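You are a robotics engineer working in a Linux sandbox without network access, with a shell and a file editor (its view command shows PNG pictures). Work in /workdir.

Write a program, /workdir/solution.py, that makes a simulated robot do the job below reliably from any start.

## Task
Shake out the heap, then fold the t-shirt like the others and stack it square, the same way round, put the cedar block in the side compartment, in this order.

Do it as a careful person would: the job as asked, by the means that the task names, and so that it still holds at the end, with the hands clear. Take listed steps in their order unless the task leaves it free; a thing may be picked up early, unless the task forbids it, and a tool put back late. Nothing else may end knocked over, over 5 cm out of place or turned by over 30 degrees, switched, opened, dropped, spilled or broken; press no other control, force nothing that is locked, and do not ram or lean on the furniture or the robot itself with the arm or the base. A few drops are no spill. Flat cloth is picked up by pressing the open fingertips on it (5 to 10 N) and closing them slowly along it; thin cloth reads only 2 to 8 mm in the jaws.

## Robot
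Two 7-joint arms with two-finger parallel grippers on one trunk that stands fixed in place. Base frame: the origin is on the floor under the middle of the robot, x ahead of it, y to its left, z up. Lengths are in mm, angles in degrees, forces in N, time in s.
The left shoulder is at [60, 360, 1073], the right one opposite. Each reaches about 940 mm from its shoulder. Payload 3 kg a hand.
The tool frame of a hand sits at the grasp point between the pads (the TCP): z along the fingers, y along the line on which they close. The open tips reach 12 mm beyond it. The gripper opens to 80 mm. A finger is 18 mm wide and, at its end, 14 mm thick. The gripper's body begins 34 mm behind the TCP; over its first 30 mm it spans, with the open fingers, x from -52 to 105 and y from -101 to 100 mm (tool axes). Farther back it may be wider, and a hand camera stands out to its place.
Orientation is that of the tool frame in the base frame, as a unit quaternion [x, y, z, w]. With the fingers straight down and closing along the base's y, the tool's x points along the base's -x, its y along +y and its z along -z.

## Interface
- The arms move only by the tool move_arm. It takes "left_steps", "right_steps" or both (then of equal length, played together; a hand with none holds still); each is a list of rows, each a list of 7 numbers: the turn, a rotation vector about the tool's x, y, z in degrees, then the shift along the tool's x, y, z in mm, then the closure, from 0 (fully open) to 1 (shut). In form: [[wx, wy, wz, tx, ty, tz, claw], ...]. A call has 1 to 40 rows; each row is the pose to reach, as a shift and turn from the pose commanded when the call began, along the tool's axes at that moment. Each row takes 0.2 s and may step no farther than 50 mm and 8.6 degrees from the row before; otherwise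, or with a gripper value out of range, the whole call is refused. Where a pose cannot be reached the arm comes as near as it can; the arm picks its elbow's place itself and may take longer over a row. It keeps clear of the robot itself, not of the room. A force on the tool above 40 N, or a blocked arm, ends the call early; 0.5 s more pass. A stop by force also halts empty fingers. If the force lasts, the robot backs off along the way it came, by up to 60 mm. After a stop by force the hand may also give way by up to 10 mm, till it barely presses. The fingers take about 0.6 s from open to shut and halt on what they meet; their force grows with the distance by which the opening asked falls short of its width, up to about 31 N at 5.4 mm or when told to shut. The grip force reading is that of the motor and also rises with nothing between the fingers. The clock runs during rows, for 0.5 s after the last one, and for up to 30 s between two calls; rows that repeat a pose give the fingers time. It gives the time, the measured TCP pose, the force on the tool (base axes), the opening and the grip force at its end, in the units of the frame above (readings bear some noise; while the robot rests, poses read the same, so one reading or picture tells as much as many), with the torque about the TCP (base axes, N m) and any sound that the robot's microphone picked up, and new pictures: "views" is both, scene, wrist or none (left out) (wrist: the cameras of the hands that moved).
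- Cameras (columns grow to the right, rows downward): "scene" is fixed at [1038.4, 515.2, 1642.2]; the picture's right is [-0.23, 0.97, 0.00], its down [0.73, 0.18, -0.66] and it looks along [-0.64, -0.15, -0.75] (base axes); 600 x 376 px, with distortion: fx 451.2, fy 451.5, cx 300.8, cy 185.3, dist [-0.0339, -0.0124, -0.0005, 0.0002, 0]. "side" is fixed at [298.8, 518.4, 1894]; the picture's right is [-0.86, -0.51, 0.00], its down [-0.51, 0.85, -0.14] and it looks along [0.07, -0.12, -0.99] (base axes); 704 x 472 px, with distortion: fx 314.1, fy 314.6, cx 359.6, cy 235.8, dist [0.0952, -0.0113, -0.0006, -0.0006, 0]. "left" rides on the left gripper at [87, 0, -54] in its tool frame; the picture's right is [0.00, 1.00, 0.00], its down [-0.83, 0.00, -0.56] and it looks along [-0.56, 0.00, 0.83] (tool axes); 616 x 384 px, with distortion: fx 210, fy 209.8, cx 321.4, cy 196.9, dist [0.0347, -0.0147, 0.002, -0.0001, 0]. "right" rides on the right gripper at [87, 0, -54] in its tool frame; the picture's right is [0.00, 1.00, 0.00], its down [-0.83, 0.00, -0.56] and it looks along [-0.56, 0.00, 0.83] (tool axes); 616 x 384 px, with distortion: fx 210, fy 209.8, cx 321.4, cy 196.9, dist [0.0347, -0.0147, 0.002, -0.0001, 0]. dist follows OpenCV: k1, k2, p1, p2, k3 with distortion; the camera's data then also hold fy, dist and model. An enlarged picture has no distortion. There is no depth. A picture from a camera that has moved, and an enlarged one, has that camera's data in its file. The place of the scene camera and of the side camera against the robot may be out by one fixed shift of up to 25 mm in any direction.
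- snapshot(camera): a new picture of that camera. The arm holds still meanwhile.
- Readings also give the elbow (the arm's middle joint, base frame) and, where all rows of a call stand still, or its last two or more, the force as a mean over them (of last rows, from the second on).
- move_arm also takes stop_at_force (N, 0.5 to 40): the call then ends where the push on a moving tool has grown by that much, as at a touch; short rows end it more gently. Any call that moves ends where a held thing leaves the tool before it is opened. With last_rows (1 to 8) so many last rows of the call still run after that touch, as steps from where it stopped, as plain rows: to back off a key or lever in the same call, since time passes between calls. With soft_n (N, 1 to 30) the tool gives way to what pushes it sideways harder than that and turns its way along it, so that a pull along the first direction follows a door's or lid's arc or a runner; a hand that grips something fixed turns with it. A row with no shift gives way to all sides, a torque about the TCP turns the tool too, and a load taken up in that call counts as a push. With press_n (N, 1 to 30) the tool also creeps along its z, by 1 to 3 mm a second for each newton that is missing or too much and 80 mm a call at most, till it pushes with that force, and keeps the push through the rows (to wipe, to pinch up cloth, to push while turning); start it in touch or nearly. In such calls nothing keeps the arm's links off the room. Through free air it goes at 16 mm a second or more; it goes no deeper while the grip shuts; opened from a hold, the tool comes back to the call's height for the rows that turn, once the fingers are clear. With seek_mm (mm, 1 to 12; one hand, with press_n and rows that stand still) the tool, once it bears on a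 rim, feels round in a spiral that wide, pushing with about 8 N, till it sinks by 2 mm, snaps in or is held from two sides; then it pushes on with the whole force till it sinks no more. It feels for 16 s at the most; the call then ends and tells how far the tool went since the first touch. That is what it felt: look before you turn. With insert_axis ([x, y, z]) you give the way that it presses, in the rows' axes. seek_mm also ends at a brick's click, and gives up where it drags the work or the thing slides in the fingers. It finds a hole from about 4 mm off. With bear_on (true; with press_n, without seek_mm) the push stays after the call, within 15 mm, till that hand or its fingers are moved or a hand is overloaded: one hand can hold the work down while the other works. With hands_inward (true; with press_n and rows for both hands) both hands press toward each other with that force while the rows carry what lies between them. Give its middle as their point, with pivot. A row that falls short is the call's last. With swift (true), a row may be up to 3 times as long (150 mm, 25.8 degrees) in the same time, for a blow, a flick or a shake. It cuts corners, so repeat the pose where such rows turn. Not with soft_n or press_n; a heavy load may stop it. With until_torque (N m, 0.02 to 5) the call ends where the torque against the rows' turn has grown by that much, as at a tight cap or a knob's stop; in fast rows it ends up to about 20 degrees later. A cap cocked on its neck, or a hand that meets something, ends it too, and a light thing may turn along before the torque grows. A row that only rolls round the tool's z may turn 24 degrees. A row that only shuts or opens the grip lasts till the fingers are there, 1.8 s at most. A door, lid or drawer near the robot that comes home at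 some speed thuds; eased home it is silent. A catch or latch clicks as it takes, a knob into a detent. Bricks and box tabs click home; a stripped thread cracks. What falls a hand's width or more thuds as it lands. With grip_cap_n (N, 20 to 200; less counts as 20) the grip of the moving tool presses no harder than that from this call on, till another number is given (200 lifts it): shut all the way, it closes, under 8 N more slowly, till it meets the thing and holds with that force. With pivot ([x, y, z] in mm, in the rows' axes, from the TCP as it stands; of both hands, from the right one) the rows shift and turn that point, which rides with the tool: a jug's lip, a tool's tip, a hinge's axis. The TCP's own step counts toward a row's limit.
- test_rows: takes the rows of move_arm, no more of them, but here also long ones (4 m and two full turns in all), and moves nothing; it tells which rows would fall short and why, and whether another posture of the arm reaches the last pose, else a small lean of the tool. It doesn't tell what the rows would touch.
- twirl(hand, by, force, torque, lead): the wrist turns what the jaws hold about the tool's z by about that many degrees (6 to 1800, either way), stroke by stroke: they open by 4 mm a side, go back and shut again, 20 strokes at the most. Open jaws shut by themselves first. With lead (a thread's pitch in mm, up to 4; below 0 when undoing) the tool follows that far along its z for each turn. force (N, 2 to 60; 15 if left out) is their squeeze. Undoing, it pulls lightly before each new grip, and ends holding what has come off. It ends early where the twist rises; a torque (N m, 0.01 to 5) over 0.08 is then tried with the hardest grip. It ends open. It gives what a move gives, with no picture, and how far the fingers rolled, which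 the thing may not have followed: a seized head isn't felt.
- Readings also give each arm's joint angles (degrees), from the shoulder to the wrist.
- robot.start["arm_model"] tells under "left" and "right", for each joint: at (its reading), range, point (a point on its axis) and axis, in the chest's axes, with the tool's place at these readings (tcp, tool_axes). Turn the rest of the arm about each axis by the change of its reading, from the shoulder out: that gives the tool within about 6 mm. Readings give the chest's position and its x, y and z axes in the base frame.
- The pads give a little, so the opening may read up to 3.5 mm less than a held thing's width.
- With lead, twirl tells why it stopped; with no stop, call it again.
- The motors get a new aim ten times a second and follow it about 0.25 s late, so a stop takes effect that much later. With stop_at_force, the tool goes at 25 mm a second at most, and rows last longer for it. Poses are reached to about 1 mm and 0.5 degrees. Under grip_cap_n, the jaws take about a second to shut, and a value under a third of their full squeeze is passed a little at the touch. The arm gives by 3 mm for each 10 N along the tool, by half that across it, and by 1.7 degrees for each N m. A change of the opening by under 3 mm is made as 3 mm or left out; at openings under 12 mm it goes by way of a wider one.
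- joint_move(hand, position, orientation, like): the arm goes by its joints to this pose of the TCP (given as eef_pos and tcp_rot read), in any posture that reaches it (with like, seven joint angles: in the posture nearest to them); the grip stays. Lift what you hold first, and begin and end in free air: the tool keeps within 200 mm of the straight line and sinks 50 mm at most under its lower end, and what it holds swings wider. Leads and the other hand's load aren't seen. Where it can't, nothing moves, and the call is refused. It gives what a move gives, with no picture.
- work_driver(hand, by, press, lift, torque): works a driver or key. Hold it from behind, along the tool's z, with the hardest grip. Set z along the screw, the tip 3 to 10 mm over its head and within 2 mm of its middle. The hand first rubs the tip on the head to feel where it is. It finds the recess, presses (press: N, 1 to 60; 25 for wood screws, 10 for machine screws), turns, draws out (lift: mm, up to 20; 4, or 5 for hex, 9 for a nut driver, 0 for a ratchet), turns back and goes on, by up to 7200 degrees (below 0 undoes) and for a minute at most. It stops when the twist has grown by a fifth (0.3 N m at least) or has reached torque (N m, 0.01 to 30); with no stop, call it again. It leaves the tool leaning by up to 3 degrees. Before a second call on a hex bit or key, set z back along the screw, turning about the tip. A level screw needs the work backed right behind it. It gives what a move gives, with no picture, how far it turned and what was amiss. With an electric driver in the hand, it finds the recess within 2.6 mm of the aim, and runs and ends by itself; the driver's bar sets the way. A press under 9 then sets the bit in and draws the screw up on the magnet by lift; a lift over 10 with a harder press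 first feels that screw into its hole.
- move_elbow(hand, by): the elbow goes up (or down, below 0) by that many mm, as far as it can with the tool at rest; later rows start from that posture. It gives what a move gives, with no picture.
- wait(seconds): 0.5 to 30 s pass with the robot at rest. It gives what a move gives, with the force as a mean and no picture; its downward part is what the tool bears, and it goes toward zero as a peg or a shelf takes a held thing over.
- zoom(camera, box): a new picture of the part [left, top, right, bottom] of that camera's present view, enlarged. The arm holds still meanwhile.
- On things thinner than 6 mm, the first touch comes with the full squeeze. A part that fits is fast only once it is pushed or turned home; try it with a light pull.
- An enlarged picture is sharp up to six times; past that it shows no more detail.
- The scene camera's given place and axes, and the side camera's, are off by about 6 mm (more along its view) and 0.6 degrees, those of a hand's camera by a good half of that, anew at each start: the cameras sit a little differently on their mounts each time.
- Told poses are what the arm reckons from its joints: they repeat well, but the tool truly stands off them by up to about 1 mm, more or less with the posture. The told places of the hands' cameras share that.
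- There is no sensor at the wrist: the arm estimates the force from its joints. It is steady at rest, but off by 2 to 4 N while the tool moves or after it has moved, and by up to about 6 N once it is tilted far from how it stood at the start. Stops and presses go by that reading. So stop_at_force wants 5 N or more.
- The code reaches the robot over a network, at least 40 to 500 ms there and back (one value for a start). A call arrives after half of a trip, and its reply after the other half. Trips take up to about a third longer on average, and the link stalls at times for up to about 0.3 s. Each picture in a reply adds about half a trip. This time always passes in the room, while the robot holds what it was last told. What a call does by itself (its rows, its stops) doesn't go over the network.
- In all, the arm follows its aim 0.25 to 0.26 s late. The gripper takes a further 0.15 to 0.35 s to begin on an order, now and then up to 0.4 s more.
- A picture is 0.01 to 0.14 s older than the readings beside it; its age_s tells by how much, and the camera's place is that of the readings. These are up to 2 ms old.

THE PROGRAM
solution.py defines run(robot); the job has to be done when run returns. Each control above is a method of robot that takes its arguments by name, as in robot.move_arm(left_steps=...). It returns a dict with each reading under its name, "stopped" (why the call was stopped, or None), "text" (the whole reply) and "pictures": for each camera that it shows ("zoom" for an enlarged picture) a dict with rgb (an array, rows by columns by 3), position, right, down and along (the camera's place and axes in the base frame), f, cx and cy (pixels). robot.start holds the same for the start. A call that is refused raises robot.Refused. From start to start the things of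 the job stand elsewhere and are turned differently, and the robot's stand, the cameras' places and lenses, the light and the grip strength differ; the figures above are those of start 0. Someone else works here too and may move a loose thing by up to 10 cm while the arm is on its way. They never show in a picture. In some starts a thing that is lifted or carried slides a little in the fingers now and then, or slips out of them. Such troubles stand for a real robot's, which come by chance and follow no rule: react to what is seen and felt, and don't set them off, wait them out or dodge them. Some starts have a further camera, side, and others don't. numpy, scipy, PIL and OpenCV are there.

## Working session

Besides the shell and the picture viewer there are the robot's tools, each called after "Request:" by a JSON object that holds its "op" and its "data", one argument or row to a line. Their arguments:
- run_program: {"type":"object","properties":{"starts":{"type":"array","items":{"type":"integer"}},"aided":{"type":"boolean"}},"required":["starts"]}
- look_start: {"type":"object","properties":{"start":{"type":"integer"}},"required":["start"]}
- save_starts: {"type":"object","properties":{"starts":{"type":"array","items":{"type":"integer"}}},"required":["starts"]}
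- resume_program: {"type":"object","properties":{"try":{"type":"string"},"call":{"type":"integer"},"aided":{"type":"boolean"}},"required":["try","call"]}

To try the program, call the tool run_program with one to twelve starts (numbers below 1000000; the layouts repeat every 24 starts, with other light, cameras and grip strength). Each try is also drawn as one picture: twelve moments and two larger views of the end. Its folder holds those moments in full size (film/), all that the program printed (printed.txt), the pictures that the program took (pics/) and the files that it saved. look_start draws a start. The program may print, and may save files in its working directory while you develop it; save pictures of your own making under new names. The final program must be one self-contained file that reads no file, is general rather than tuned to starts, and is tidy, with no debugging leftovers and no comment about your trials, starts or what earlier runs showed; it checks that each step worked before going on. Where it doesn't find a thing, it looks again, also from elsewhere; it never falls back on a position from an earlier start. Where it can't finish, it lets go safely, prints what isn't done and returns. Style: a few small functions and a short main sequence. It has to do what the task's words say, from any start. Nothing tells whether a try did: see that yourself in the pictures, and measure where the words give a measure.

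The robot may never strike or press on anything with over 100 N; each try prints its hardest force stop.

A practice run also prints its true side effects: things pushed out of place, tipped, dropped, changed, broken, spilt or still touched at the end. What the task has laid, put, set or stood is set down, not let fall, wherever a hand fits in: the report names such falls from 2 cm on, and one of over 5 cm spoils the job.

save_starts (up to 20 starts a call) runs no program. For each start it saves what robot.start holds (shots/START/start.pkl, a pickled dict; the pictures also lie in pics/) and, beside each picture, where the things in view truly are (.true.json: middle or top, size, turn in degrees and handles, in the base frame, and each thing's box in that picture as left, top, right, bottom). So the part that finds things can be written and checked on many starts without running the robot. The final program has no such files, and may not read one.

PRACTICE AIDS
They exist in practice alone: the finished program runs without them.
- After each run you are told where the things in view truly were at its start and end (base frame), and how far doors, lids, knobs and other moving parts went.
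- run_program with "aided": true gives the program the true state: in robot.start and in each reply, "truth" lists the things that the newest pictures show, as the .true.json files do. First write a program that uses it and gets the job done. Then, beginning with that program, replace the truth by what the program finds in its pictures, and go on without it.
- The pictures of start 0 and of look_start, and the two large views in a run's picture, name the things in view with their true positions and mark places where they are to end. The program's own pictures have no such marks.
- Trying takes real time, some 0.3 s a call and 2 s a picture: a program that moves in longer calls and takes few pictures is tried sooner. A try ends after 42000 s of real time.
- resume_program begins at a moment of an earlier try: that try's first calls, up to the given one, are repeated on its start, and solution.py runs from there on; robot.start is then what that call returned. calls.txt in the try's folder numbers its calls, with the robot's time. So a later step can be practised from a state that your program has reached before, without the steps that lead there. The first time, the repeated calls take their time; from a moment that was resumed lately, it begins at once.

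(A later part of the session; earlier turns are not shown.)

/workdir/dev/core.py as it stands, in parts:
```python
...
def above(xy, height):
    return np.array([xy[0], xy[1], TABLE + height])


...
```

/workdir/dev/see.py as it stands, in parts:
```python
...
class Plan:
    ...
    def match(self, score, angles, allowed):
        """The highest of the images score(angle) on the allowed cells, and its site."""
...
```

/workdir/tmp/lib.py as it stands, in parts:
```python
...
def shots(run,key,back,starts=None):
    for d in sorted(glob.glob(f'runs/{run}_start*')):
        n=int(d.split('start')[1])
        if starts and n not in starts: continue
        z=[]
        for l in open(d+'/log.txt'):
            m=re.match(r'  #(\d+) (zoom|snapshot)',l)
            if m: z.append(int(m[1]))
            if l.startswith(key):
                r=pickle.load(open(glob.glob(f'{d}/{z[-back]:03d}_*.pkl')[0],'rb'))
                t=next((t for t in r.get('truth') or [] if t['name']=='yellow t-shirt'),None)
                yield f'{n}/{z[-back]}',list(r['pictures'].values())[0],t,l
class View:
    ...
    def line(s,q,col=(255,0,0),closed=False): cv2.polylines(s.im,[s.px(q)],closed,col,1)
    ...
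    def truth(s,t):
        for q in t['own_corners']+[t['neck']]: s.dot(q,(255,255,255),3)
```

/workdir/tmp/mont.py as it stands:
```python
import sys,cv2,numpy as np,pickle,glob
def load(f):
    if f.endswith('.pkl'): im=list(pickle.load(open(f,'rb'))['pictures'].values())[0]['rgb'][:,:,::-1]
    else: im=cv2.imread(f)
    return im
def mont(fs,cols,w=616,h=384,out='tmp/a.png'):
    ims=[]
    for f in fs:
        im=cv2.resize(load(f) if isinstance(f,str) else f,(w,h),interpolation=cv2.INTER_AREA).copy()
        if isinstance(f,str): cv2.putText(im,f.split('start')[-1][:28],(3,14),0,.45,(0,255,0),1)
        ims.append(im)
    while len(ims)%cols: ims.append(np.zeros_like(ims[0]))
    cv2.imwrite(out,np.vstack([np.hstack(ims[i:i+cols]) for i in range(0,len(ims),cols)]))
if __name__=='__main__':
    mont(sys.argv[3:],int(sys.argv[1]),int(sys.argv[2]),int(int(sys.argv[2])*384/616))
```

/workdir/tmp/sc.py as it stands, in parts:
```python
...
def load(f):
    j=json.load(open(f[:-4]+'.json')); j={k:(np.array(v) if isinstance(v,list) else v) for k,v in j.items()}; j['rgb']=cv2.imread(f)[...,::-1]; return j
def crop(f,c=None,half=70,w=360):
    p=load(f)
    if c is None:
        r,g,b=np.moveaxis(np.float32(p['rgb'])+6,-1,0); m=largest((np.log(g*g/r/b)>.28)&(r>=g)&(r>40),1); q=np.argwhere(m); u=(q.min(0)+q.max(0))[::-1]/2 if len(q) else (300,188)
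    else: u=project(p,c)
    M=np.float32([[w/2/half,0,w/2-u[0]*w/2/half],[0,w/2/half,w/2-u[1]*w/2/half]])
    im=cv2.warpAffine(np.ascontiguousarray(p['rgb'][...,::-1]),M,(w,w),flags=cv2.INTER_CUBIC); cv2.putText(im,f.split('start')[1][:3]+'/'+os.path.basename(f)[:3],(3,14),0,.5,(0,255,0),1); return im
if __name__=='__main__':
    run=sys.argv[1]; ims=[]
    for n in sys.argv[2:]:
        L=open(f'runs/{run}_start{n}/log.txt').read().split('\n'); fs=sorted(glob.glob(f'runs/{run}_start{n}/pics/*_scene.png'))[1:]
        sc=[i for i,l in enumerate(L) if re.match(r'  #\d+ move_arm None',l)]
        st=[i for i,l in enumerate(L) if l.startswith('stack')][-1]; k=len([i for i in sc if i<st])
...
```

View /workdir/tmp/a.png

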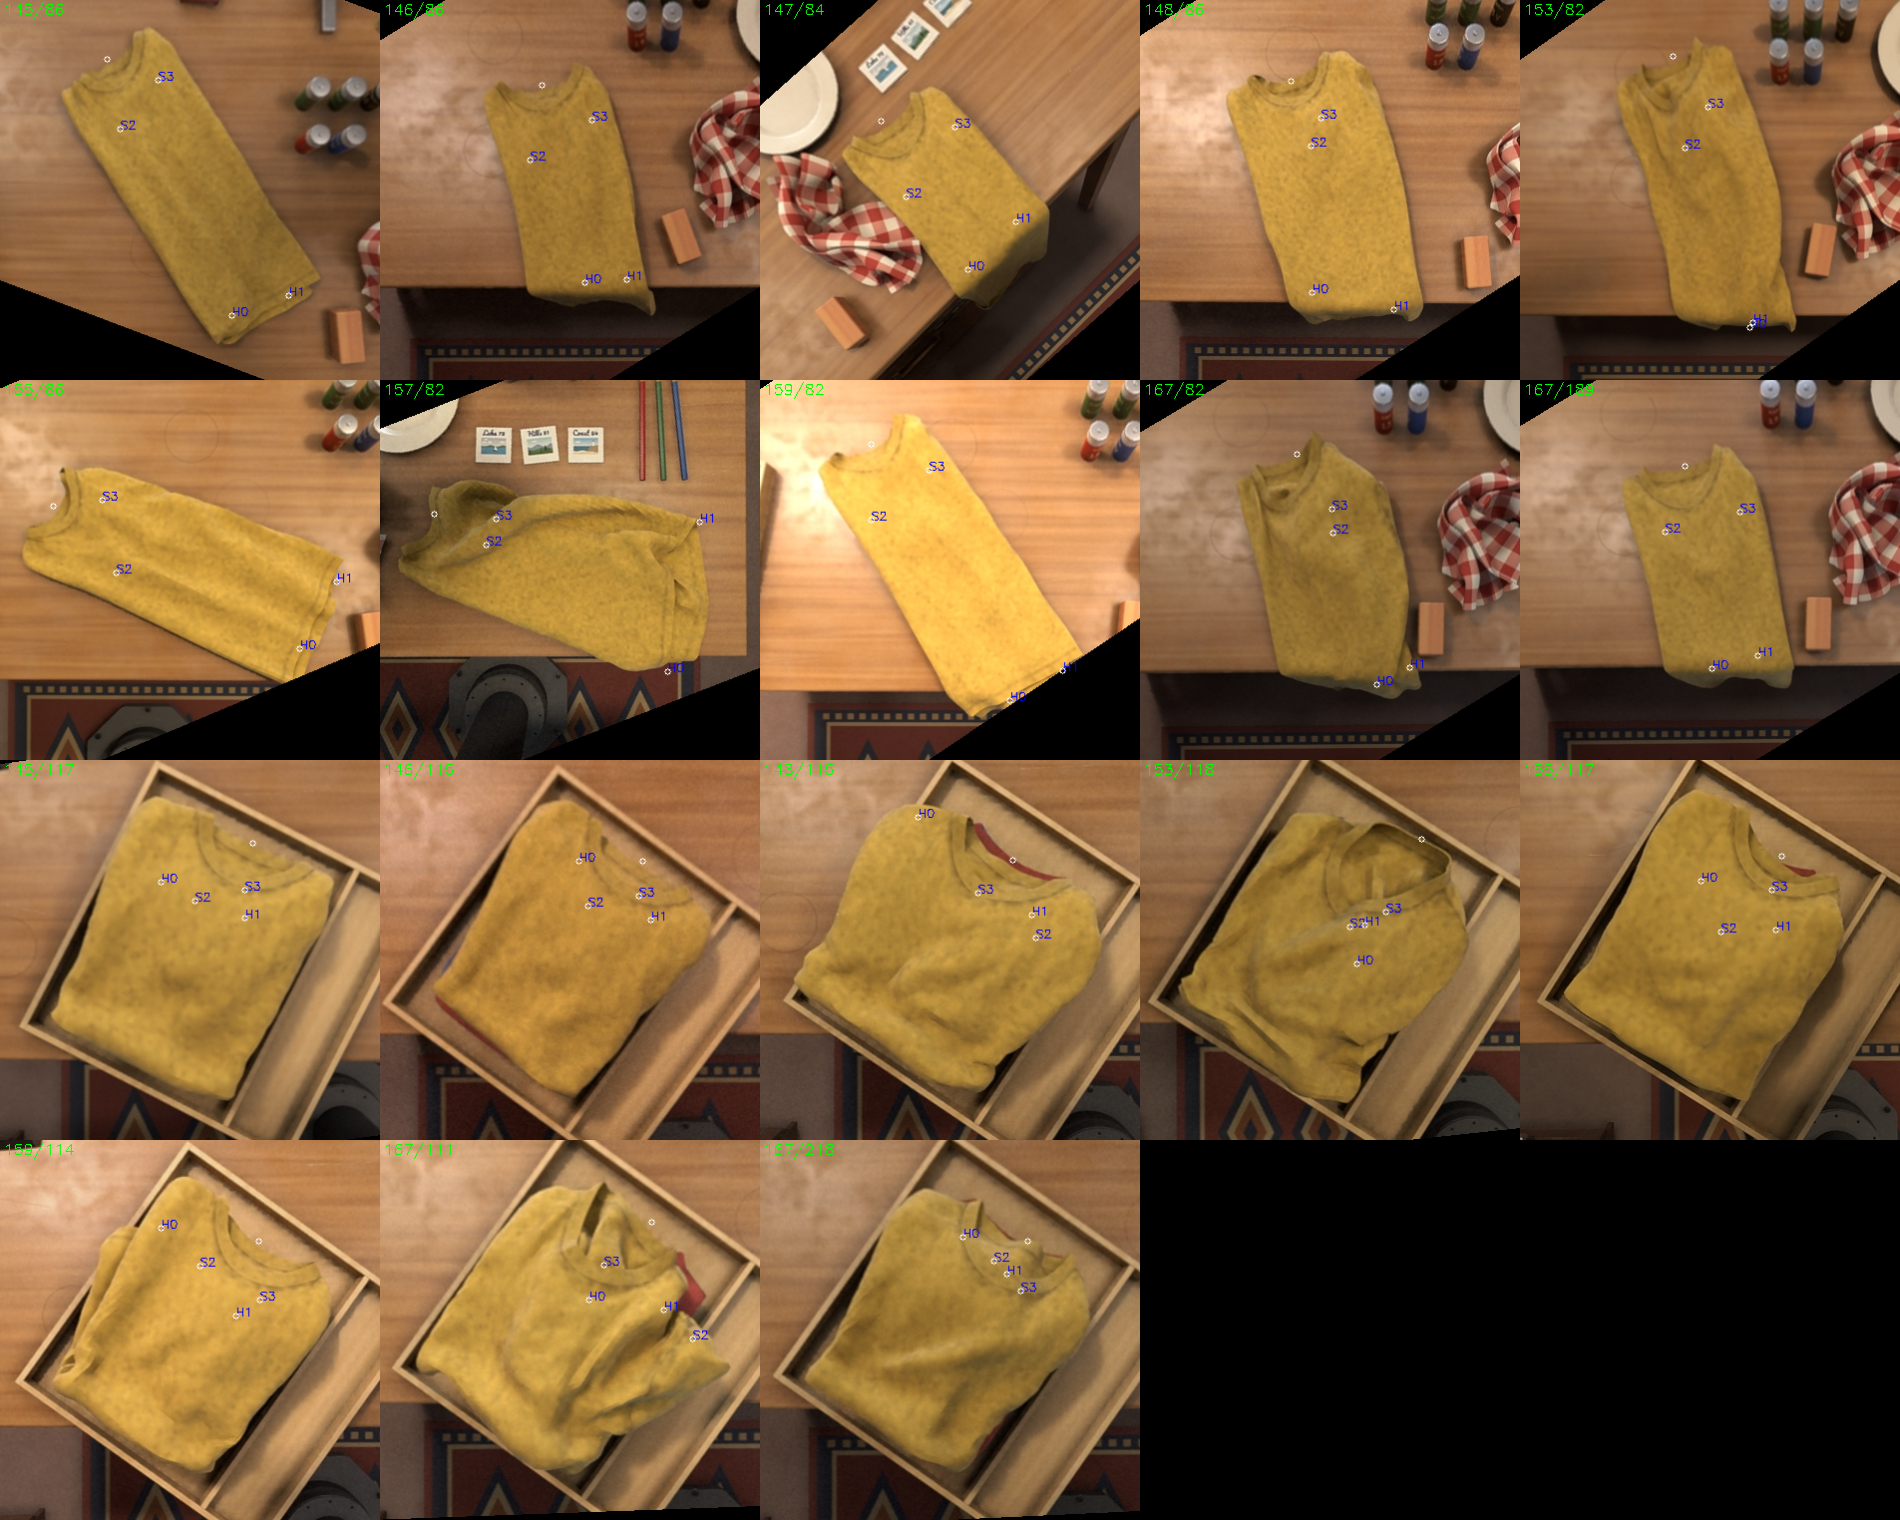

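```bash
cd /workdir && for n in 153 167 157 148 145 146; do echo "== $n"; awk '/^neck/{f=1} f&&/^strip/{exit} f' runs/018_start$n/log.txt | grep -v 'move_arm None' | sed -E 's/ j\[[^]]*\]//g; s/\([0-9]+\) //; s/ +/ /g' | cut -c1-170; done
```

```text
== 153
neck [691.1 443.6 87. ] [808.1 13.1] 222 [-217.5 84.2] [34.1]
 #66 t=145.4 joint_move L[605 410 935] F[-1 0 0] o79.5 
 #67 t=146.8 1 L[606 410 934] F[-1 0 1] o39.6 
 #68 t=148.9 joint_move R[588 40 934] F[ 2 -1 0] o79.9 
 #69 t=150.9 1 R[588 38 933] F[2 0 0] o39.9 
 #70 t=152.8 6 L[606 411 804] F[0 0 2] o39.6 R[588 39 804] F[1 1 1] o39.9 
 #71 t=156.8 8 L[606 410 795] F[1 1 6] o3.6 R[589 40 795] F[1 0 8] o2.0 
 #72 t=159.4 10 L[ 607 406 1217] F[0 0 1] o3.6 R[ 590 46 1216] F[1 1 0] o2.0 
 #73 t=163.2 15 L[ 857 138 1220] F[-1 -1 0] o3.6 R[ 510 43 1220] F[ 3 1 -1] o2.0 
 #74 t=165.1 1 L[ 886 147 1220] F[-2 -1 1] o3.6 R[ 481 35 1220] F[3 2 0] o2.0 
taut 370 421
 #75 t=166.0 1 L[ 882 146 1220] F[-1 -1 1] o3.6 R[ 486 37 1220] F[2 2 1] o2.0 
 #76 t=169.0 8 L[ 882 146 1219] F[-2 -1 1] o3.6 R[ 486 37 1220] F[ 2 0 -1] o2.0 
 #77 t=174.7 25 L[857 224 801] F[0 0 2] o3.6 R[468 117 800] F[ 2 1 -1] o2.0 
 #78 t=176.7 1 L[857 224 800] F[ 1 -1 0] o23.8 R[468 116 800] F[ 1 1 -1] o23.8 
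 #79 t=178.9 4 L[853 224 930] F[0 0 0] o79.9 R[467 114 931] F[1 0 1] o79.5 
 #80 t=183.2 joint_move L[ 676 678 1163] F[0 0 0] o79.9 
 #81 t=185.7 4 R[ 634 45 1165] F[1 1 0] o79.5 
 #82 zoom right [[538, 50, 757], [545, 46, 762], [784, 139, 781], [840, 107, 804]] [910 156 782] 0.44 821.0
== 167
neck [709.2 375.2 91. ] [845.7 -46.3] 222 [-201.6 101.1] [23.7]
 #66 t=139.6 joint_move L[625 343 934] F[ 0 -2 0] o80.2 
 #67 t=140.9 1 L[625 344 934] F[ 0 -2 0] o39.9 
 #68 t=143.8 joint_move R[627 -13 934] F[0 2 1] o80.2 
 #69 t=145.1 1 R[626 -12 935] F[0 0 0] o39.9 
 #70 t=147.1 6 L[625 344 804] F[ 0 -1 1] o39.9 R[626 -13 804] F[-1 0 0] o39.9 
 #71 t=155.2 8 L[626 344 795] F[-1 -2 11] o3.0 R[627 -12 796] F[-1 1 8] o4.9 
 #72 t=158.5 10 L[ 627 340 1216] F[-1 -2 -1] o3.0 R[ 628 -4 1215] F[-1 1 -1] o2.3 
 #73 t=162.4 16 L[ 847 63 1220] F[2 0 0] o3.0 R[ 511 -12 1220] F[ 2 0 -2] o2.3 
 #74 t=164.9 2 L[ 881 70 1220] F[-2 0 -1] o3.0 R[ 477 -19 1220] F[3 2 0] o2.3 stopped in row 2 (left hand): the force on the tool changed by as much as was asked; the com
taut 355 414
 #75 t=165.8 1 L[ 877 69 1220] F[-1 -2 0] o3.0 R[ 482 -20 1220] F[0 2 0] o2.3 
 #76 t=168.2 8 L[ 876 69 1221] F[-1 -1 0] o3.0 R[ 481 -19 1220] F[ 1 2 -1] o2.3 
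 #77 t=173.9 25 L[856 148 801] F[ 0 -3 1] o3.0 R[465 62 800] F[-1 1 0] o2.3 
 #78 t=179.6 1 L[856 148 800] F[ 1 -1 -1] o24.3 R[466 62 800] F[-1 1 0] o24.3 
 #79 t=181.5 4 L[846 150 928] F[ 1 -2 0] o80.2 R[464 60 930] F[0 1 0] o80.2 
 #80 t=185.7 joint_move L[ 715 616 1171] F[-1 0 0] o80.2 
 #81 t=187.9 4 R[ 647 -4 1161] F[-1 0 -1] o80.2 
 #82 zoom right [[578, -27, 695], [601, -72, 703], [787, 34, 781], [819, 35, 789]] [895 83 784] 0.42 819.0
== 157
neck [535.1 684.4 90.3] [639.3 261.4] 220 [-211.6 111.1] [22.8]
 #66 t=184.7 joint_move L[466 640 934] F[ 0 0 -2] o79.8 
 #67 t=186.4 1 L[466 639 934] F[ 0 0 -1] o39.9 
 #68 t=190.1 joint_move R[422 285 934] F[0 0 1] o80.0 
 #69 t=192.7 1 R[422 285 934] F[0 0 1] o39.9 
 #70 t=194.9 6 L[465 640 804] F[0 1 1] o39.9 R[422 285 803] F[0 0 1] o39.9 
 #71 t=199.6 8 L[467 641 795] F[-1 0 9] o4.0 R[422 286 794] F[-1 0 7] o2.1 
 #72 t=202.8 10 L[ 465 636 1216] F[ 2 2 -2] o4.0 R[ 423 291 1216] F[-1 0 0] o2.1 
 #73 t=208.0 16 L[ 588 -36 1222] F[ 0 -1 -1] o4.0 R[ 458 -358 1222] F[ 0 1 -1] o2.1 
 #74 t=210.8 1 L[ 603 -6 1220] F[-2 -4 0] o4.0 R[ 445 -392 1220] F[1 4 0] o2.1 
taut 358 417
 #75 t=211.9 1 L[ 602 -10 1220] F[ 0 0 -1] o4.0 R[ 447 -388 1221] F[0 2 0] o2.1 
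 #76 t=214.5 8 L[ 601 -10 1221] F[-1 0 -1] o4.0 R[ 447 -388 1220] F[0 1 0] o2.1 
 #77 t=221.6 25 L[524 19 801] F[ 0 -1 0] o4.0 R[ 373 -358 800] F[1 2 0] o2.1 
 #78 t=224.2 1 L[525 18 800] F[ 0 1 -1] o23.9 R[ 372 -358 799] F[1 1 0] o24.1 
 #79 t=227.3 4 L[523 19 929] F[ 0 1 -1] o79.8 R[ 370 -359 929] F[0 0 1] o79.8 
 #80 t=230.8 11 L[ 534 892 1173] F[-1 1 -1] o79.8 
 #81 t=234.4 joint_move R[ 592 -154 1135] F[0 0 0] o79.8 
 #82 zoom right [[380, -332, 762], [585, -376, 785], [554, -83, 781], [590, -96, 800]] [596 -12 786] 0.53 832.0
== 148
neck [661.9 357.8 87. ] [786.4 -62.2] 216 [-206.5 89.4] [22.4]
 #70 t=152.2 joint_move L[580 335 934] F[ 0 0 -1] o80.0 
 #71 t=153.5 1 L[581 335 934] F[-1 0 -1] o40.0 
 #72 t=155.7 joint_move R[577 -31 934] F[ 1 -1 1] o80.0 
 #73 t=157.0 1 R[577 -32 933] F[1 0 0] o40.0 
 #74 t=158.8 6 L[580 335 804] F[ 0 0 -1] o40.0 R[577 -31 805] F[ 1 -1 1] o40.0 
 #75 t=162.8 8 L[581 335 795] F[-1 0 8] o4.4 R[578 -30 796] F[0 0 8] o2.4 
 #76 t=165.4 10 L[ 581 328 1216] F[ 0 2 -1] o4.4 R[ 577 -23 1216] F[2 0 1] o2.4 
 #77 t=169.3 15 L[ 844 93 1222] F[-2 1 -1] o4.4 R[ 506 -15 1220] F[2 1 0] o2.4 
 #78 t=171.5 1 L[ 871 101 1221] F[-4 -1 -1] o4.4 R[ 481 -24 1221] F[4 0 1] o2.4 stopped in row 1 (left hand): the force on the tool changed by as much as was asked; the c
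taut 364 409
 #79 t=172.3 1 L[ 866 100 1220] F[-2 0 -2] o4.4 R[ 485 -22 1220] F[3 1 0] o2.4 
 #80 t=174.8 8 L[ 866 100 1221] F[-3 -1 -2] o4.4 R[ 484 -22 1220] F[3 0 2] o2.4 
 #81 t=180.4 25 L[839 178 799] F[-1 -2 0] o4.4 R[463 55 799] F[3 0 1] o2.4 
 #82 t=186.1 1 L[839 178 799] F[-2 0 -2] o24.4 R[463 55 799] F[2 0 1] o24.4 
 #83 t=188.0 4 L[836 178 929] F[ 0 2 -2] o79.6 R[462 54 929] F[ 1 -1 2] o80.0 
 #84 t=192.2 joint_move L[ 717 597 1163] F[ 0 0 -1] o79.6 
 #85 t=194.0 4 R[ 645 11 1161] F[ 1 0 -1] o80.0 
 #86 zoom right [[572, 74, 699], [549, -38, 725], [773, 75, 781], [812, 61, 793]] [863 103 784] 0.47 806.0
== 145
neck [589.3 364.5 85.6] [671.8 -62.3] 221 [-199.7 80.6] [55.8]
 #70 t=182.4 joint_move L[501 334 934] F[3 1 0] o80.2 
 #71 t=183.9 1 L[501 333 934] F[2 1 0] o39.9 
 #72 t=186.7 joint_move R[461 8 934] F[0 0 0] o79.8 
 #73 t=188.2 1 R[461 8 934] F[0 0 1] o39.9 
 #74 t=190.3 6 L[501 334 804] F[0 0 0] o39.9 R[462 8 804] F[-1 -1 3] o39.9 
 #75 t=194.1 8 L[502 334 796] F[0 1 9] o3.8 R[463 9 794] F[1 0 6] o2.3 
 #76 t=197.0 10 L[ 503 327 1216] F[ 1 1 -1] o3.4 R[ 464 14 1217] F[ 0 -1 -1] o2.3 
 #77 t=200.3 11 L[ 809 194 1221] F[-1 -1 -2] o3.4 R[ 538 28 1220] F[ 1 -1 0] o2.3 
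 #78 t=203.4 2 L[ 841 214 1222] F[-3 -1 -1] o3.4 R[ 503 7 1220] F[4 2 0] o2.3 stopped in row 2 (right hand): the force on the tool changed by as much as was asked; the co
taut 327 396
 #79 t=204.4 1 L[ 837 212 1219] F[ 0 -1 -1] o3.4 R[ 507 10 1220] F[2 1 0] o2.3 
 #80 t=206.9 8 L[ 837 212 1220] F[-1 -2 -2] o3.4 R[ 507 10 1221] F[1 1 1] o2.3 
 #81 t=213.0 25 L[793 279 801] F[ 0 -2 3] o3.4 R[467 78 799] F[0 0 3] o2.3 
 #82 t=214.7 1 L[792 280 799] F[ 0 -1 0] o23.6 R[467 78 799] F[0 1 3] o24.3 
 #83 t=217.1 4 L[791 279 929] F[ 0 0 -2] o80.2 R[465 78 929] F[0 0 0] o79.8 
 #84 t=219.4 7 R[ 676 -398 1184] F[0 1 1] o79.8 
 #85 t=223.8 joint_move L[ 682 128 1150] F[ 1 1 -1] o80.2 
 #86 zoom left [[501, 58, 781], [529, -19, 781], [758, 211, 781], [825, 160, 795]] [853 230 782] 0.49 806.0
== 146
neck [717.6 375.9 89.8] [864.6 -38.8] 222 [-209.1 82.7] [42.6]
 #70 t=169.6 joint_move L[632 348 933] F[2 0 2] o79.8 
 #71 t=171.1 1 L[632 349 934] F[1 0 2] o39.8 
 #72 t=174.2 joint_move R[642 -17 934] F[ 1 -1 2] o80.0 
 #73 t=175.7 1 R[642 -17 934] F[ 1 -2 0] o40.0 
 #74 t=178.4 6 L[631 349 804] F[-1 0 3] o39.8 R[643 -17 804] F[ 0 -2 0] o40.0 
 #75 t=182.2 8 L[631 348 796] F[ 1 1 11] o3.2 R[643 -16 795] F[-1 -1 8] o2.6 
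 #76 t=185.1 10 L[ 631 342 1218] F[1 1 2] o3.1 R[ 645 -9 1216] F[ 0 -1 -1] o2.5 
 #77 t=189.3 16 L[ 855 78 1220] F[0 3 3] o3.0 R[ 512 -13 1219] F[-1 -1 0] o2.3 
 #78 t=191.6 2 L[ 876 84 1220] F[-3 2 1] o3.0 R[ 490 -20 1220] F[3 0 1] o2.3 stopped in row 2 (right hand): the force on the tool changed by as much as was asked; the com
taut 364 400
 #79 t=192.7 1 L[ 871 82 1219] F[-2 2 0] o3.0 R[ 494 -18 1220] F[ 0 0 -1] o2.3 
 #80 t=195.2 8 L[ 870 82 1221] F[-2 2 -1] o3.0 R[ 494 -18 1220] F[0 0 1] o2.3 
 #81 t=201.4 25 L[848 160 801] F[ 1 -2 4] o2.9 R[476 60 800] F[ 1 -1 1] o2.3 
 #82 t=202.9 1 L[847 160 799] F[ 1 -1 3] o23.9 R[476 60 800] F[ 0 -1 1] o24.2 
 #83 t=205.0 4 L[841 161 929] F[ 2 -1 3] o80.0 R[474 58 929] F[-1 -1 0] o80.0 
 #84 t=209.4 joint_move L[ 722 640 1170] F[ 1 -1 2] o80.0 
 #85 t=211.2 4 R[ 651 3 1161] F[0 0 2] o80.0 
 #86 zoom right [[603, 31, 668], [606, -26, 670], [771, 107, 781], [826, 22, 787]] [874 90 784] 0.36 805.0
```

```bash
cd /workdir && ls runs/018_start153/pics | head -30; sed -n 1,12p runs/018_start153/calls.txt | cut -c1-150; grep -n "move_arm None" runs/018_start153/log.txt | head -40 | cut -c1-140
```

```text
000_left.json
000_left.png
000_right.json
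000_right.png
000_scene.json
000_scene.png
000_side.json
000_side.png
001_left.json
001_left.png
002_right.json
002_right.png
006_left.json
006_left.png
007_right.json
007_right.png
010_left.json
010_left.png
011_right.json
011_right.png
013_left.json
013_left.png
014_right.json
014_right.png
015_zoom.json
015_zoom.png
018_zoom.json
018_zoom.png
024_scene.json
024_scene.png
1 0.1 s snapshot
2 0.3 s snapshot
3 1.9 s move_arm
4 3.3 s move_arm
5 4.2 s move_arm
6 4.3 s snapshot
7 4.5 s snapshot
8 7.3 s move_arm
9 7.4 s snapshot
10 7.6 s snapshot
11 10.2 s move_arm
12 10.3 s snapshot
26:  #21 move_arm None [[697, -338, 1104], [680, -399, 1211], [712, -405, 1252], [633, -330, 1225]] [ 666 -436 1242] 0.14 1370.0
28:  #22 move_arm None [[698, -338, 1102], [681, -400, 1211], [711, -405, 1251], [629, -331, 1223]] [ 666 -436 1242] 0.14 1370.0
30:  #23 move_arm None [[697, -248, 835], [689, -310, 945], [722, -311, 985], [630, -251, 961]] [ 682 -348  977] 0.14 1104.0
32:  #24 move_arm None [[686, -356, 788], [673, -496, 782], [694, -525, 781], [597, -473, 781]] [ 651 -565  781] 0.26 840.0
43:  #32 move_arm None [[685, -372, 1332], [719, -335, 1067], [727, -330, 851], [668, -438, 1018]] [ 696 -431  921] 0.11 1348.0
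45:  #33 move_arm None [[686, -372, 1332], [730, -333, 1069], [749, -332, 854], [656, -416, 1016]] [ 679 -409  920] 0.1 1348.0
47:  #34 move_arm None [[633, 292, 1268], [634, 351, 1014], [647, 354, 794], [655, 231, 959]] [666 247 863] 0.1 1292.0
49:  #35 move_arm None [[825, 32, 976], [717, 153, 818], [671, 365, 796], [765, 98, 781]] [693 230 789] 0.26 995.0
58:  #41 move_arm None [[836, 15, 1197], [737, 125, 980], [664, 374, 1204], [809, 96, 894]] [698 299 988] 0.24 1222.0
60:  #42 move_arm None [[671, 12, 1196], [652, 167, 980], [752, 402, 1207], [677, 102, 892]] [734 327 990] 0.24 1215.0
65:  #45 move_arm None [[659, -39, 1196], [693, 162, 1032], [764, 454, 1208], [696, 95, 923]] [ 761  318 1011] 0.17 1216.0
67:  #46 move_arm None [[758, -60, 892], [719, 161, 787], [861, 429, 902], [629, 107, 781]] [765 318 782] 0.42 910.0
78:  #54 move_arm None [[765, -64, 1242], [841, -69, 992], [732, 235, 898], [648, 182, 1127]] [ 684  258 1151] 0.21 1260.0
80:  #55 move_arm None [[720, 56, 1245], [748, 22, 989], [802, 343, 903], [706, 329, 1127]] [ 772  381 1154] 0.19 1262.0
85:  #58 move_arm None [[714, 20, 1244], [747, 17, 989], [811, 337, 903], [730, 311, 1149]] [ 779  403 1149] 0.17 1260.0
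87:  #59 move_arm None [[540, 48, 788], [810, 9, 790], [937, 332, 790], [635, 305, 781]] [691 424 782] 0.83 804.0
104:  #72 move_arm None [[567, 65, 1125], [568, 66, 995], [670, 351, 888], [580, 377, 1082]] [ 626  430 1130] 0.22 1222.0
106:  #73 move_arm None [[523, 66, 1128], [527, 60, 997], [832, 74, 890], [831, 158, 1073]] [ 894  131 1139] 0.21 1225.0
111:  #76 move_arm None [[516, 58, 1128], [537, 75, 1003], [817, 74, 903], [827, 168, 1080]] [ 911  137 1140] 0.21 1225.0
113:  #77 move_arm None [[518, 55, 776], [537, 46, 765], [784, 139, 781], [836, 116, 809]] [906 161 782] 0.46 823.0
133:  #92 move_arm None [[538, 50, 757], [545, 46, 762], [784, 139, 781], [840, 107, 804]] [910 156 782] 0.44 821.0
155:  #110 move_arm None [[571, 70, 783], [579, 65, 781], [738, 124, 781], [800, 87, 797]] [866 142 782] 0.37 895.0
157:  #111 move_arm None [[669, 82, 918], [677, 92, 909], [687, 73, 933], [720, 78, 928]] [738  97 861] 0.12 1099.0
159:  #112 move_arm None [[674, 365, 922], [707, 367, 906], [710, 354, 931], [728, 327, 923]] [756 310 860] 0.13 1096.0
161:  #113 move_arm None [[615, 394, 835], [650, 387, 830], [648, 401, 835], [661, 369, 841]] [724 337 843] 0.27 889.0
178:  #125 move_arm None [[730, 652, 836], [761, 669, 829], [750, 677, 835], [782, 663, 839]] [852 683 840] 0.28 888.0
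192:  #135 move_arm None [[795, 613, 911], [849, 575, 941], [899, 616, 1193], [898, 689, 1052]] [ 843  647 1305] 0.12 1353.0
194:  #136 move_arm None [[800, 612, 907], [849, 569, 940], [894, 613, 1190], [887, 701, 1053]] [ 841  646 1306] 0.12 1354.0
196:  #137 move_arm None [[617, 79, 817], [578, 15, 855], [653, -34, 1105], [688, 41, 947]] [ 659   20 1205] 0.12 1266.0
198:  #138 move_arm None [[618, 111, 787], [609, 134, 804], [780, 319, 806], [744, 202, 781]] [843 414 786] 0.36 826.0
210:  #147 move_arm None [[601, 120, 1311], [620, 134, 1327], [618, 230, 1020], [705, 113, 1004]] [642 186 939] 0.13 1356.0
212:  #148 move_arm None [[600, 120, 1312], [619, 134, 1328], [613, 218, 1016], [693, 109, 1003]] [643 174 937] 0.12 1357.0
214:  #149 move_arm None [[619, 282, 1238], [631, 298, 1263], [615, 365, 955], [706, 259, 947]] [648 321 878] 0.11 1295.0
216:  #150 move_arm None [[806, 11, 956], [823, 35, 970], [700, 233, 820], [801, 171, 781]] [713 247 782] 0.27 998.0
225:  #156 move_arm None [[833, -12, 1170], [842, 14, 1190], [692, 244, 1173], [787, 231, 935]] [ 695  272 1165] 0.24 1223.0
227:  #157 move_arm None [[664, 44, 1174], [680, 63, 1191], [738, 328, 1174], [792, 266, 933]] [ 762  348 1168] 0.24 1215.0
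229:  #158 move_arm None [[650, -6, 1171], [665, 3, 1191], [725, 326, 1086], [776, 233, 974]] [ 776  397 1167] 0.27 1213.0
244:  #168 move_arm None [[759, 359, 910], [742, 334, 952], [716, 393, 1174], [851, 357, 1074]] [ 783  411 1316] 0.11 1355.0
246:  #169 move_arm None [[758, 360, 910], [740, 335, 952], [714, 392, 1173], [849, 356, 1072]] [ 783  412 1315] 0.11 1354.0
248:  #170 move_arm None [[640, 2, 816], [641, -30, 856], [591, -24, 1084], [727, 12, 980]] [ 643   14 1221] 0.1 1263.0
```

```bash
cd /workdir && cat > tmp/sc2.py <<'EOF'
# scene crops by call number: sc2.py run cols half start:call,call ...
from sc import *
def scenes(run,n):
    L=open(f'runs/{run}_start{n}/log.txt').read().split('\n'); fs=sorted(glob.glob(f'runs/{run}_start{n}/pics/*_scene.png'))[1:]
    cs=[(int(re.match(r'  #(\d+)',l)[1]),l) for l in L if re.match(r'  #\d+ move_arm None',l)]
    return {c:(f,l) for (c,l),f in zip(cs,fs)}
if __name__=='__main__':
    run=sys.argv[1]; ims=[]; cols=int(sys.argv[2]); half=int(sys.argv[3]); w=1900//cols
    for a in sys.argv[4:]:
        n,cs=a.split(':'); S=scenes(run,n)
        for c in cs.split(','):
            f,l=S[int(c)]; im=crop(f,half=half,w=w); cv2.putText(im,'#'+c,(3,34),0,.6,(0,255,255),1); ims.append(im)
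    while len(ims)%cols: ims.append(0*ims[0])
    cv2.imwrite('tmp/a.png',np.vstack([np.hstack(ims[i:i+cols]) for i in range(0,len(ims),cols)]))
EOF
python tmp/sc2.py 018 4 150 153:72,73,76,77 167:72,73,76,77 157:72,73,76,77 159:72,73,76,77; for n in 167 157 148 145 146 155 159 147; do echo == $n; awk '/^neck/{f=1} f&&/^strip/{exit} f' runs/018_start$n/log.txt | grep 'move_arm None' | cut -c1-140 | tail -2; done
```

```text
== 167
  #76 move_arm None [[504, -6, 1111], [519, -12, 1010], [801, -2, 914], [814, 100, 1080]] [ 899   58 1144] 0.21 1223.0
  #77 move_arm None [[516, -8, 745], [582, -63, 705], [789, 35, 781], [820, 37, 790]] [896  86 786] 0.48 820.0
== 157
  #76 move_arm None [[454, -376, 1218], [532, -356, 1007], [591, -92, 919], [558, -82, 1097]] [ 600   -3 1137] 0.24 1227.0
  #77 move_arm None [[380, -347, 799], [586, -375, 785], [554, -82, 781], [588, -94, 803]] [594  -8 784] 0.53 835.0
== 148
  #80 move_arm None [[477, 23, 1177], [488, -37, 1014], [797, 17, 912], [804, 94, 1112]] [ 872  105 1136] 0.18 1226.0
  #81 move_arm None [[471, 80, 740], [543, -37, 726], [774, 75, 781], [814, 63, 794]] [866 105 783] 0.51 810.0
== 145
  #80 move_arm None [[498, 55, 1152], [523, -9, 995], [806, 144, 902], [798, 194, 1080]] [ 864  224 1137] 0.15 1225.0
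  #81 move_arm None [[494, 62, 781], [528, -20, 782], [759, 211, 781], [825, 160, 795]] [854 230 784] 0.48 806.0
== 146
  #80 move_arm None [[491, 7, 1150], [490, -39, 992], [808, 30, 901], [811, 91, 1077]] [ 882   92 1137] 0.15 1222.0
  #81 move_arm None [[495, 36, 731], [600, -24, 672], [771, 107, 781], [828, 25, 787]] [875  95 783] 0.42 805.0
== 155
  #80 move_arm None [[572, -300, 1158], [604, -323, 1008], [723, -67, 910], [713, -1, 1086]] [ 748   53 1125] 0.15 1223.0
  #81 move_arm None [[548, -293, 782], [643, -344, 782], [659, -38, 786], [758, -19, 789]] [751  49 782] 0.51 807.0
== 159
  #76 move_arm None [[497, -36, 1149], [524, -75, 999], [785, 100, 906], [775, 137, 1084]] [ 851  162 1139] 0.15 1223.0
  #77 move_arm None [[489, -31, 775], [533, -99, 781], [740, 163, 781], [808, 84, 787]] [843 166 782] 0.5 805.0
== 147
  #78 move_arm None [[464, 40, 1152], [481, -7, 1010], [713, 195, 911], [712, 243, 1065]] [ 777  278 1147] 0.14 1225.0
  #79 move_arm None [[441, 99, 724], [547, 64, 627], [661, 249, 781], [757, 188, 785]] [765 289 782] 0.4 803.0
```

View /workdir/tmp/a.png

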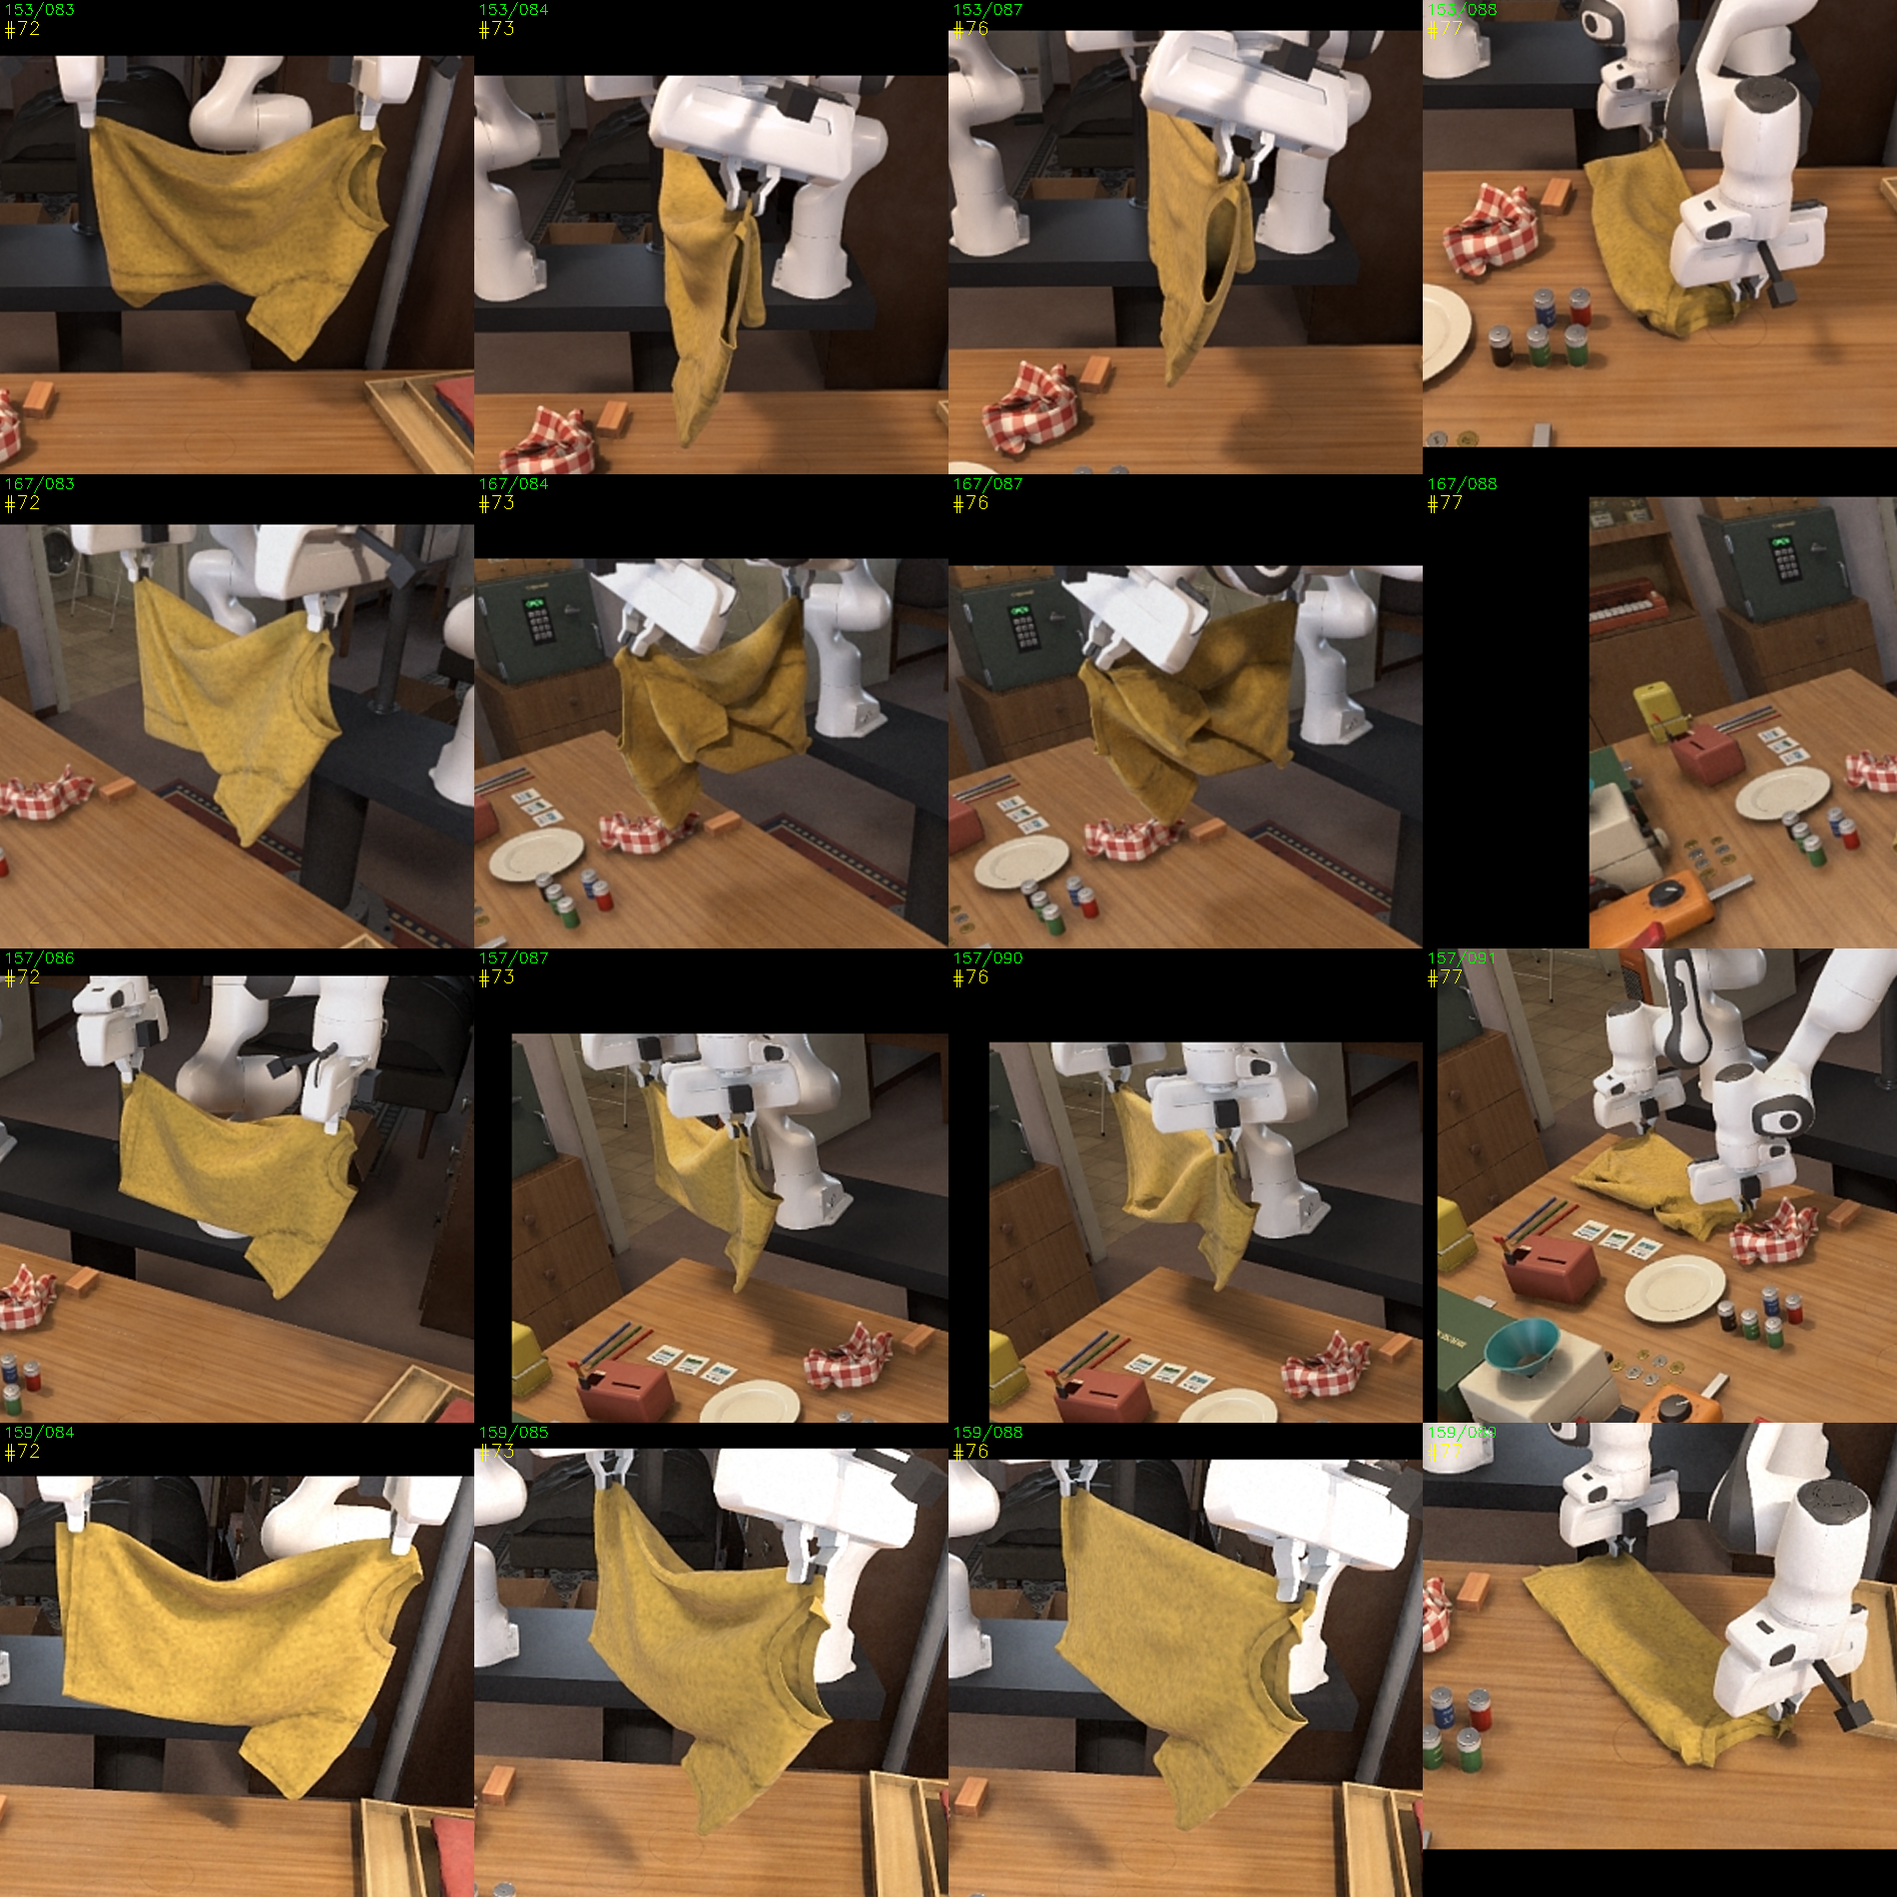

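```bash
cd /workdir && cat > tmp/v4.py <<'EOF'
# hem pinch close-ups
from lib import *
ims=[]
for run in sys.argv[1:]:
  for d in sorted(glob.glob(f'runs/{run}_start*')):
    L=open(d+'/log.txt').read().split('\n'); z=[]
    for i,l in enumerate(L):
        m=re.match(r'  #(\d+) (zoom|snapshot)',l)
        if m: z.append(int(m[1]))
        if l.startswith('neck'):
            r=pickle.load(open(glob.glob(f'{d}/{z[-2]:03d}_*.pkl')[0],'rb')); pic=list(r['pictures'].values())[0]
            t=next((t for t in r.get('truth') or [] if t['name']=='yellow t-shirt'),None)
            for l2 in L[i:i+12]:
                m=re.search(r'\) 8 L\[(.*?)\].*? o([\d.]+).*R\[(.*?)\].*? o([\d.]+)',l2)
                if m: break
            else: continue
            q=np.array([float(a) for a in m[3].split()]); taut=next(x for x in L[i:] if x.startswith('taut'))
            v=View(pic,above(q,6),110,380,f"{d[-3:]}/{z[-2]} o{m[2]} {m[4]} {taut}")
            v.im[:]=np.clip((v.im.astype(float)-np.median(v.im[170:210,150:190],(0,1)))*2.2+(70,160,190),0,255); cv2.putText(v.im,f"{d[-3:]}/{z[-2]} o{m[2]} {m[4]} {taut}",(3,14),0,.5,(0,0,255),1)
            v.line(q[:2]+np.array([[-20,-9],[-20,9],[20,9],[20,-9]]),(255,0,0),True); v.truth(t); ims.append(cv2.resize(v.im,(380,380)))
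while len(ims)%5: ims.append(0*ims[0])
cv2.imwrite('tmp/a.png',np.vstack([np.hstack(ims[i:i+5]) for i in range(0,len(ims),5)]))
EOF
python tmp/v4.py 018 016
```

```text
Traceback (most recent call last):
  File "/workdir/tmp/v4.py", line 17, in <module>
    q=np.array([float(a) for a in m[3].split()]); taut=next(x for x in L[i:] if x.startswith('taut'))
                                                       ~~~~^^^^^^^^^^^^^^^^^^^^^^^^^^^^^^^^^^^^^^^^^^
StopIteration
```

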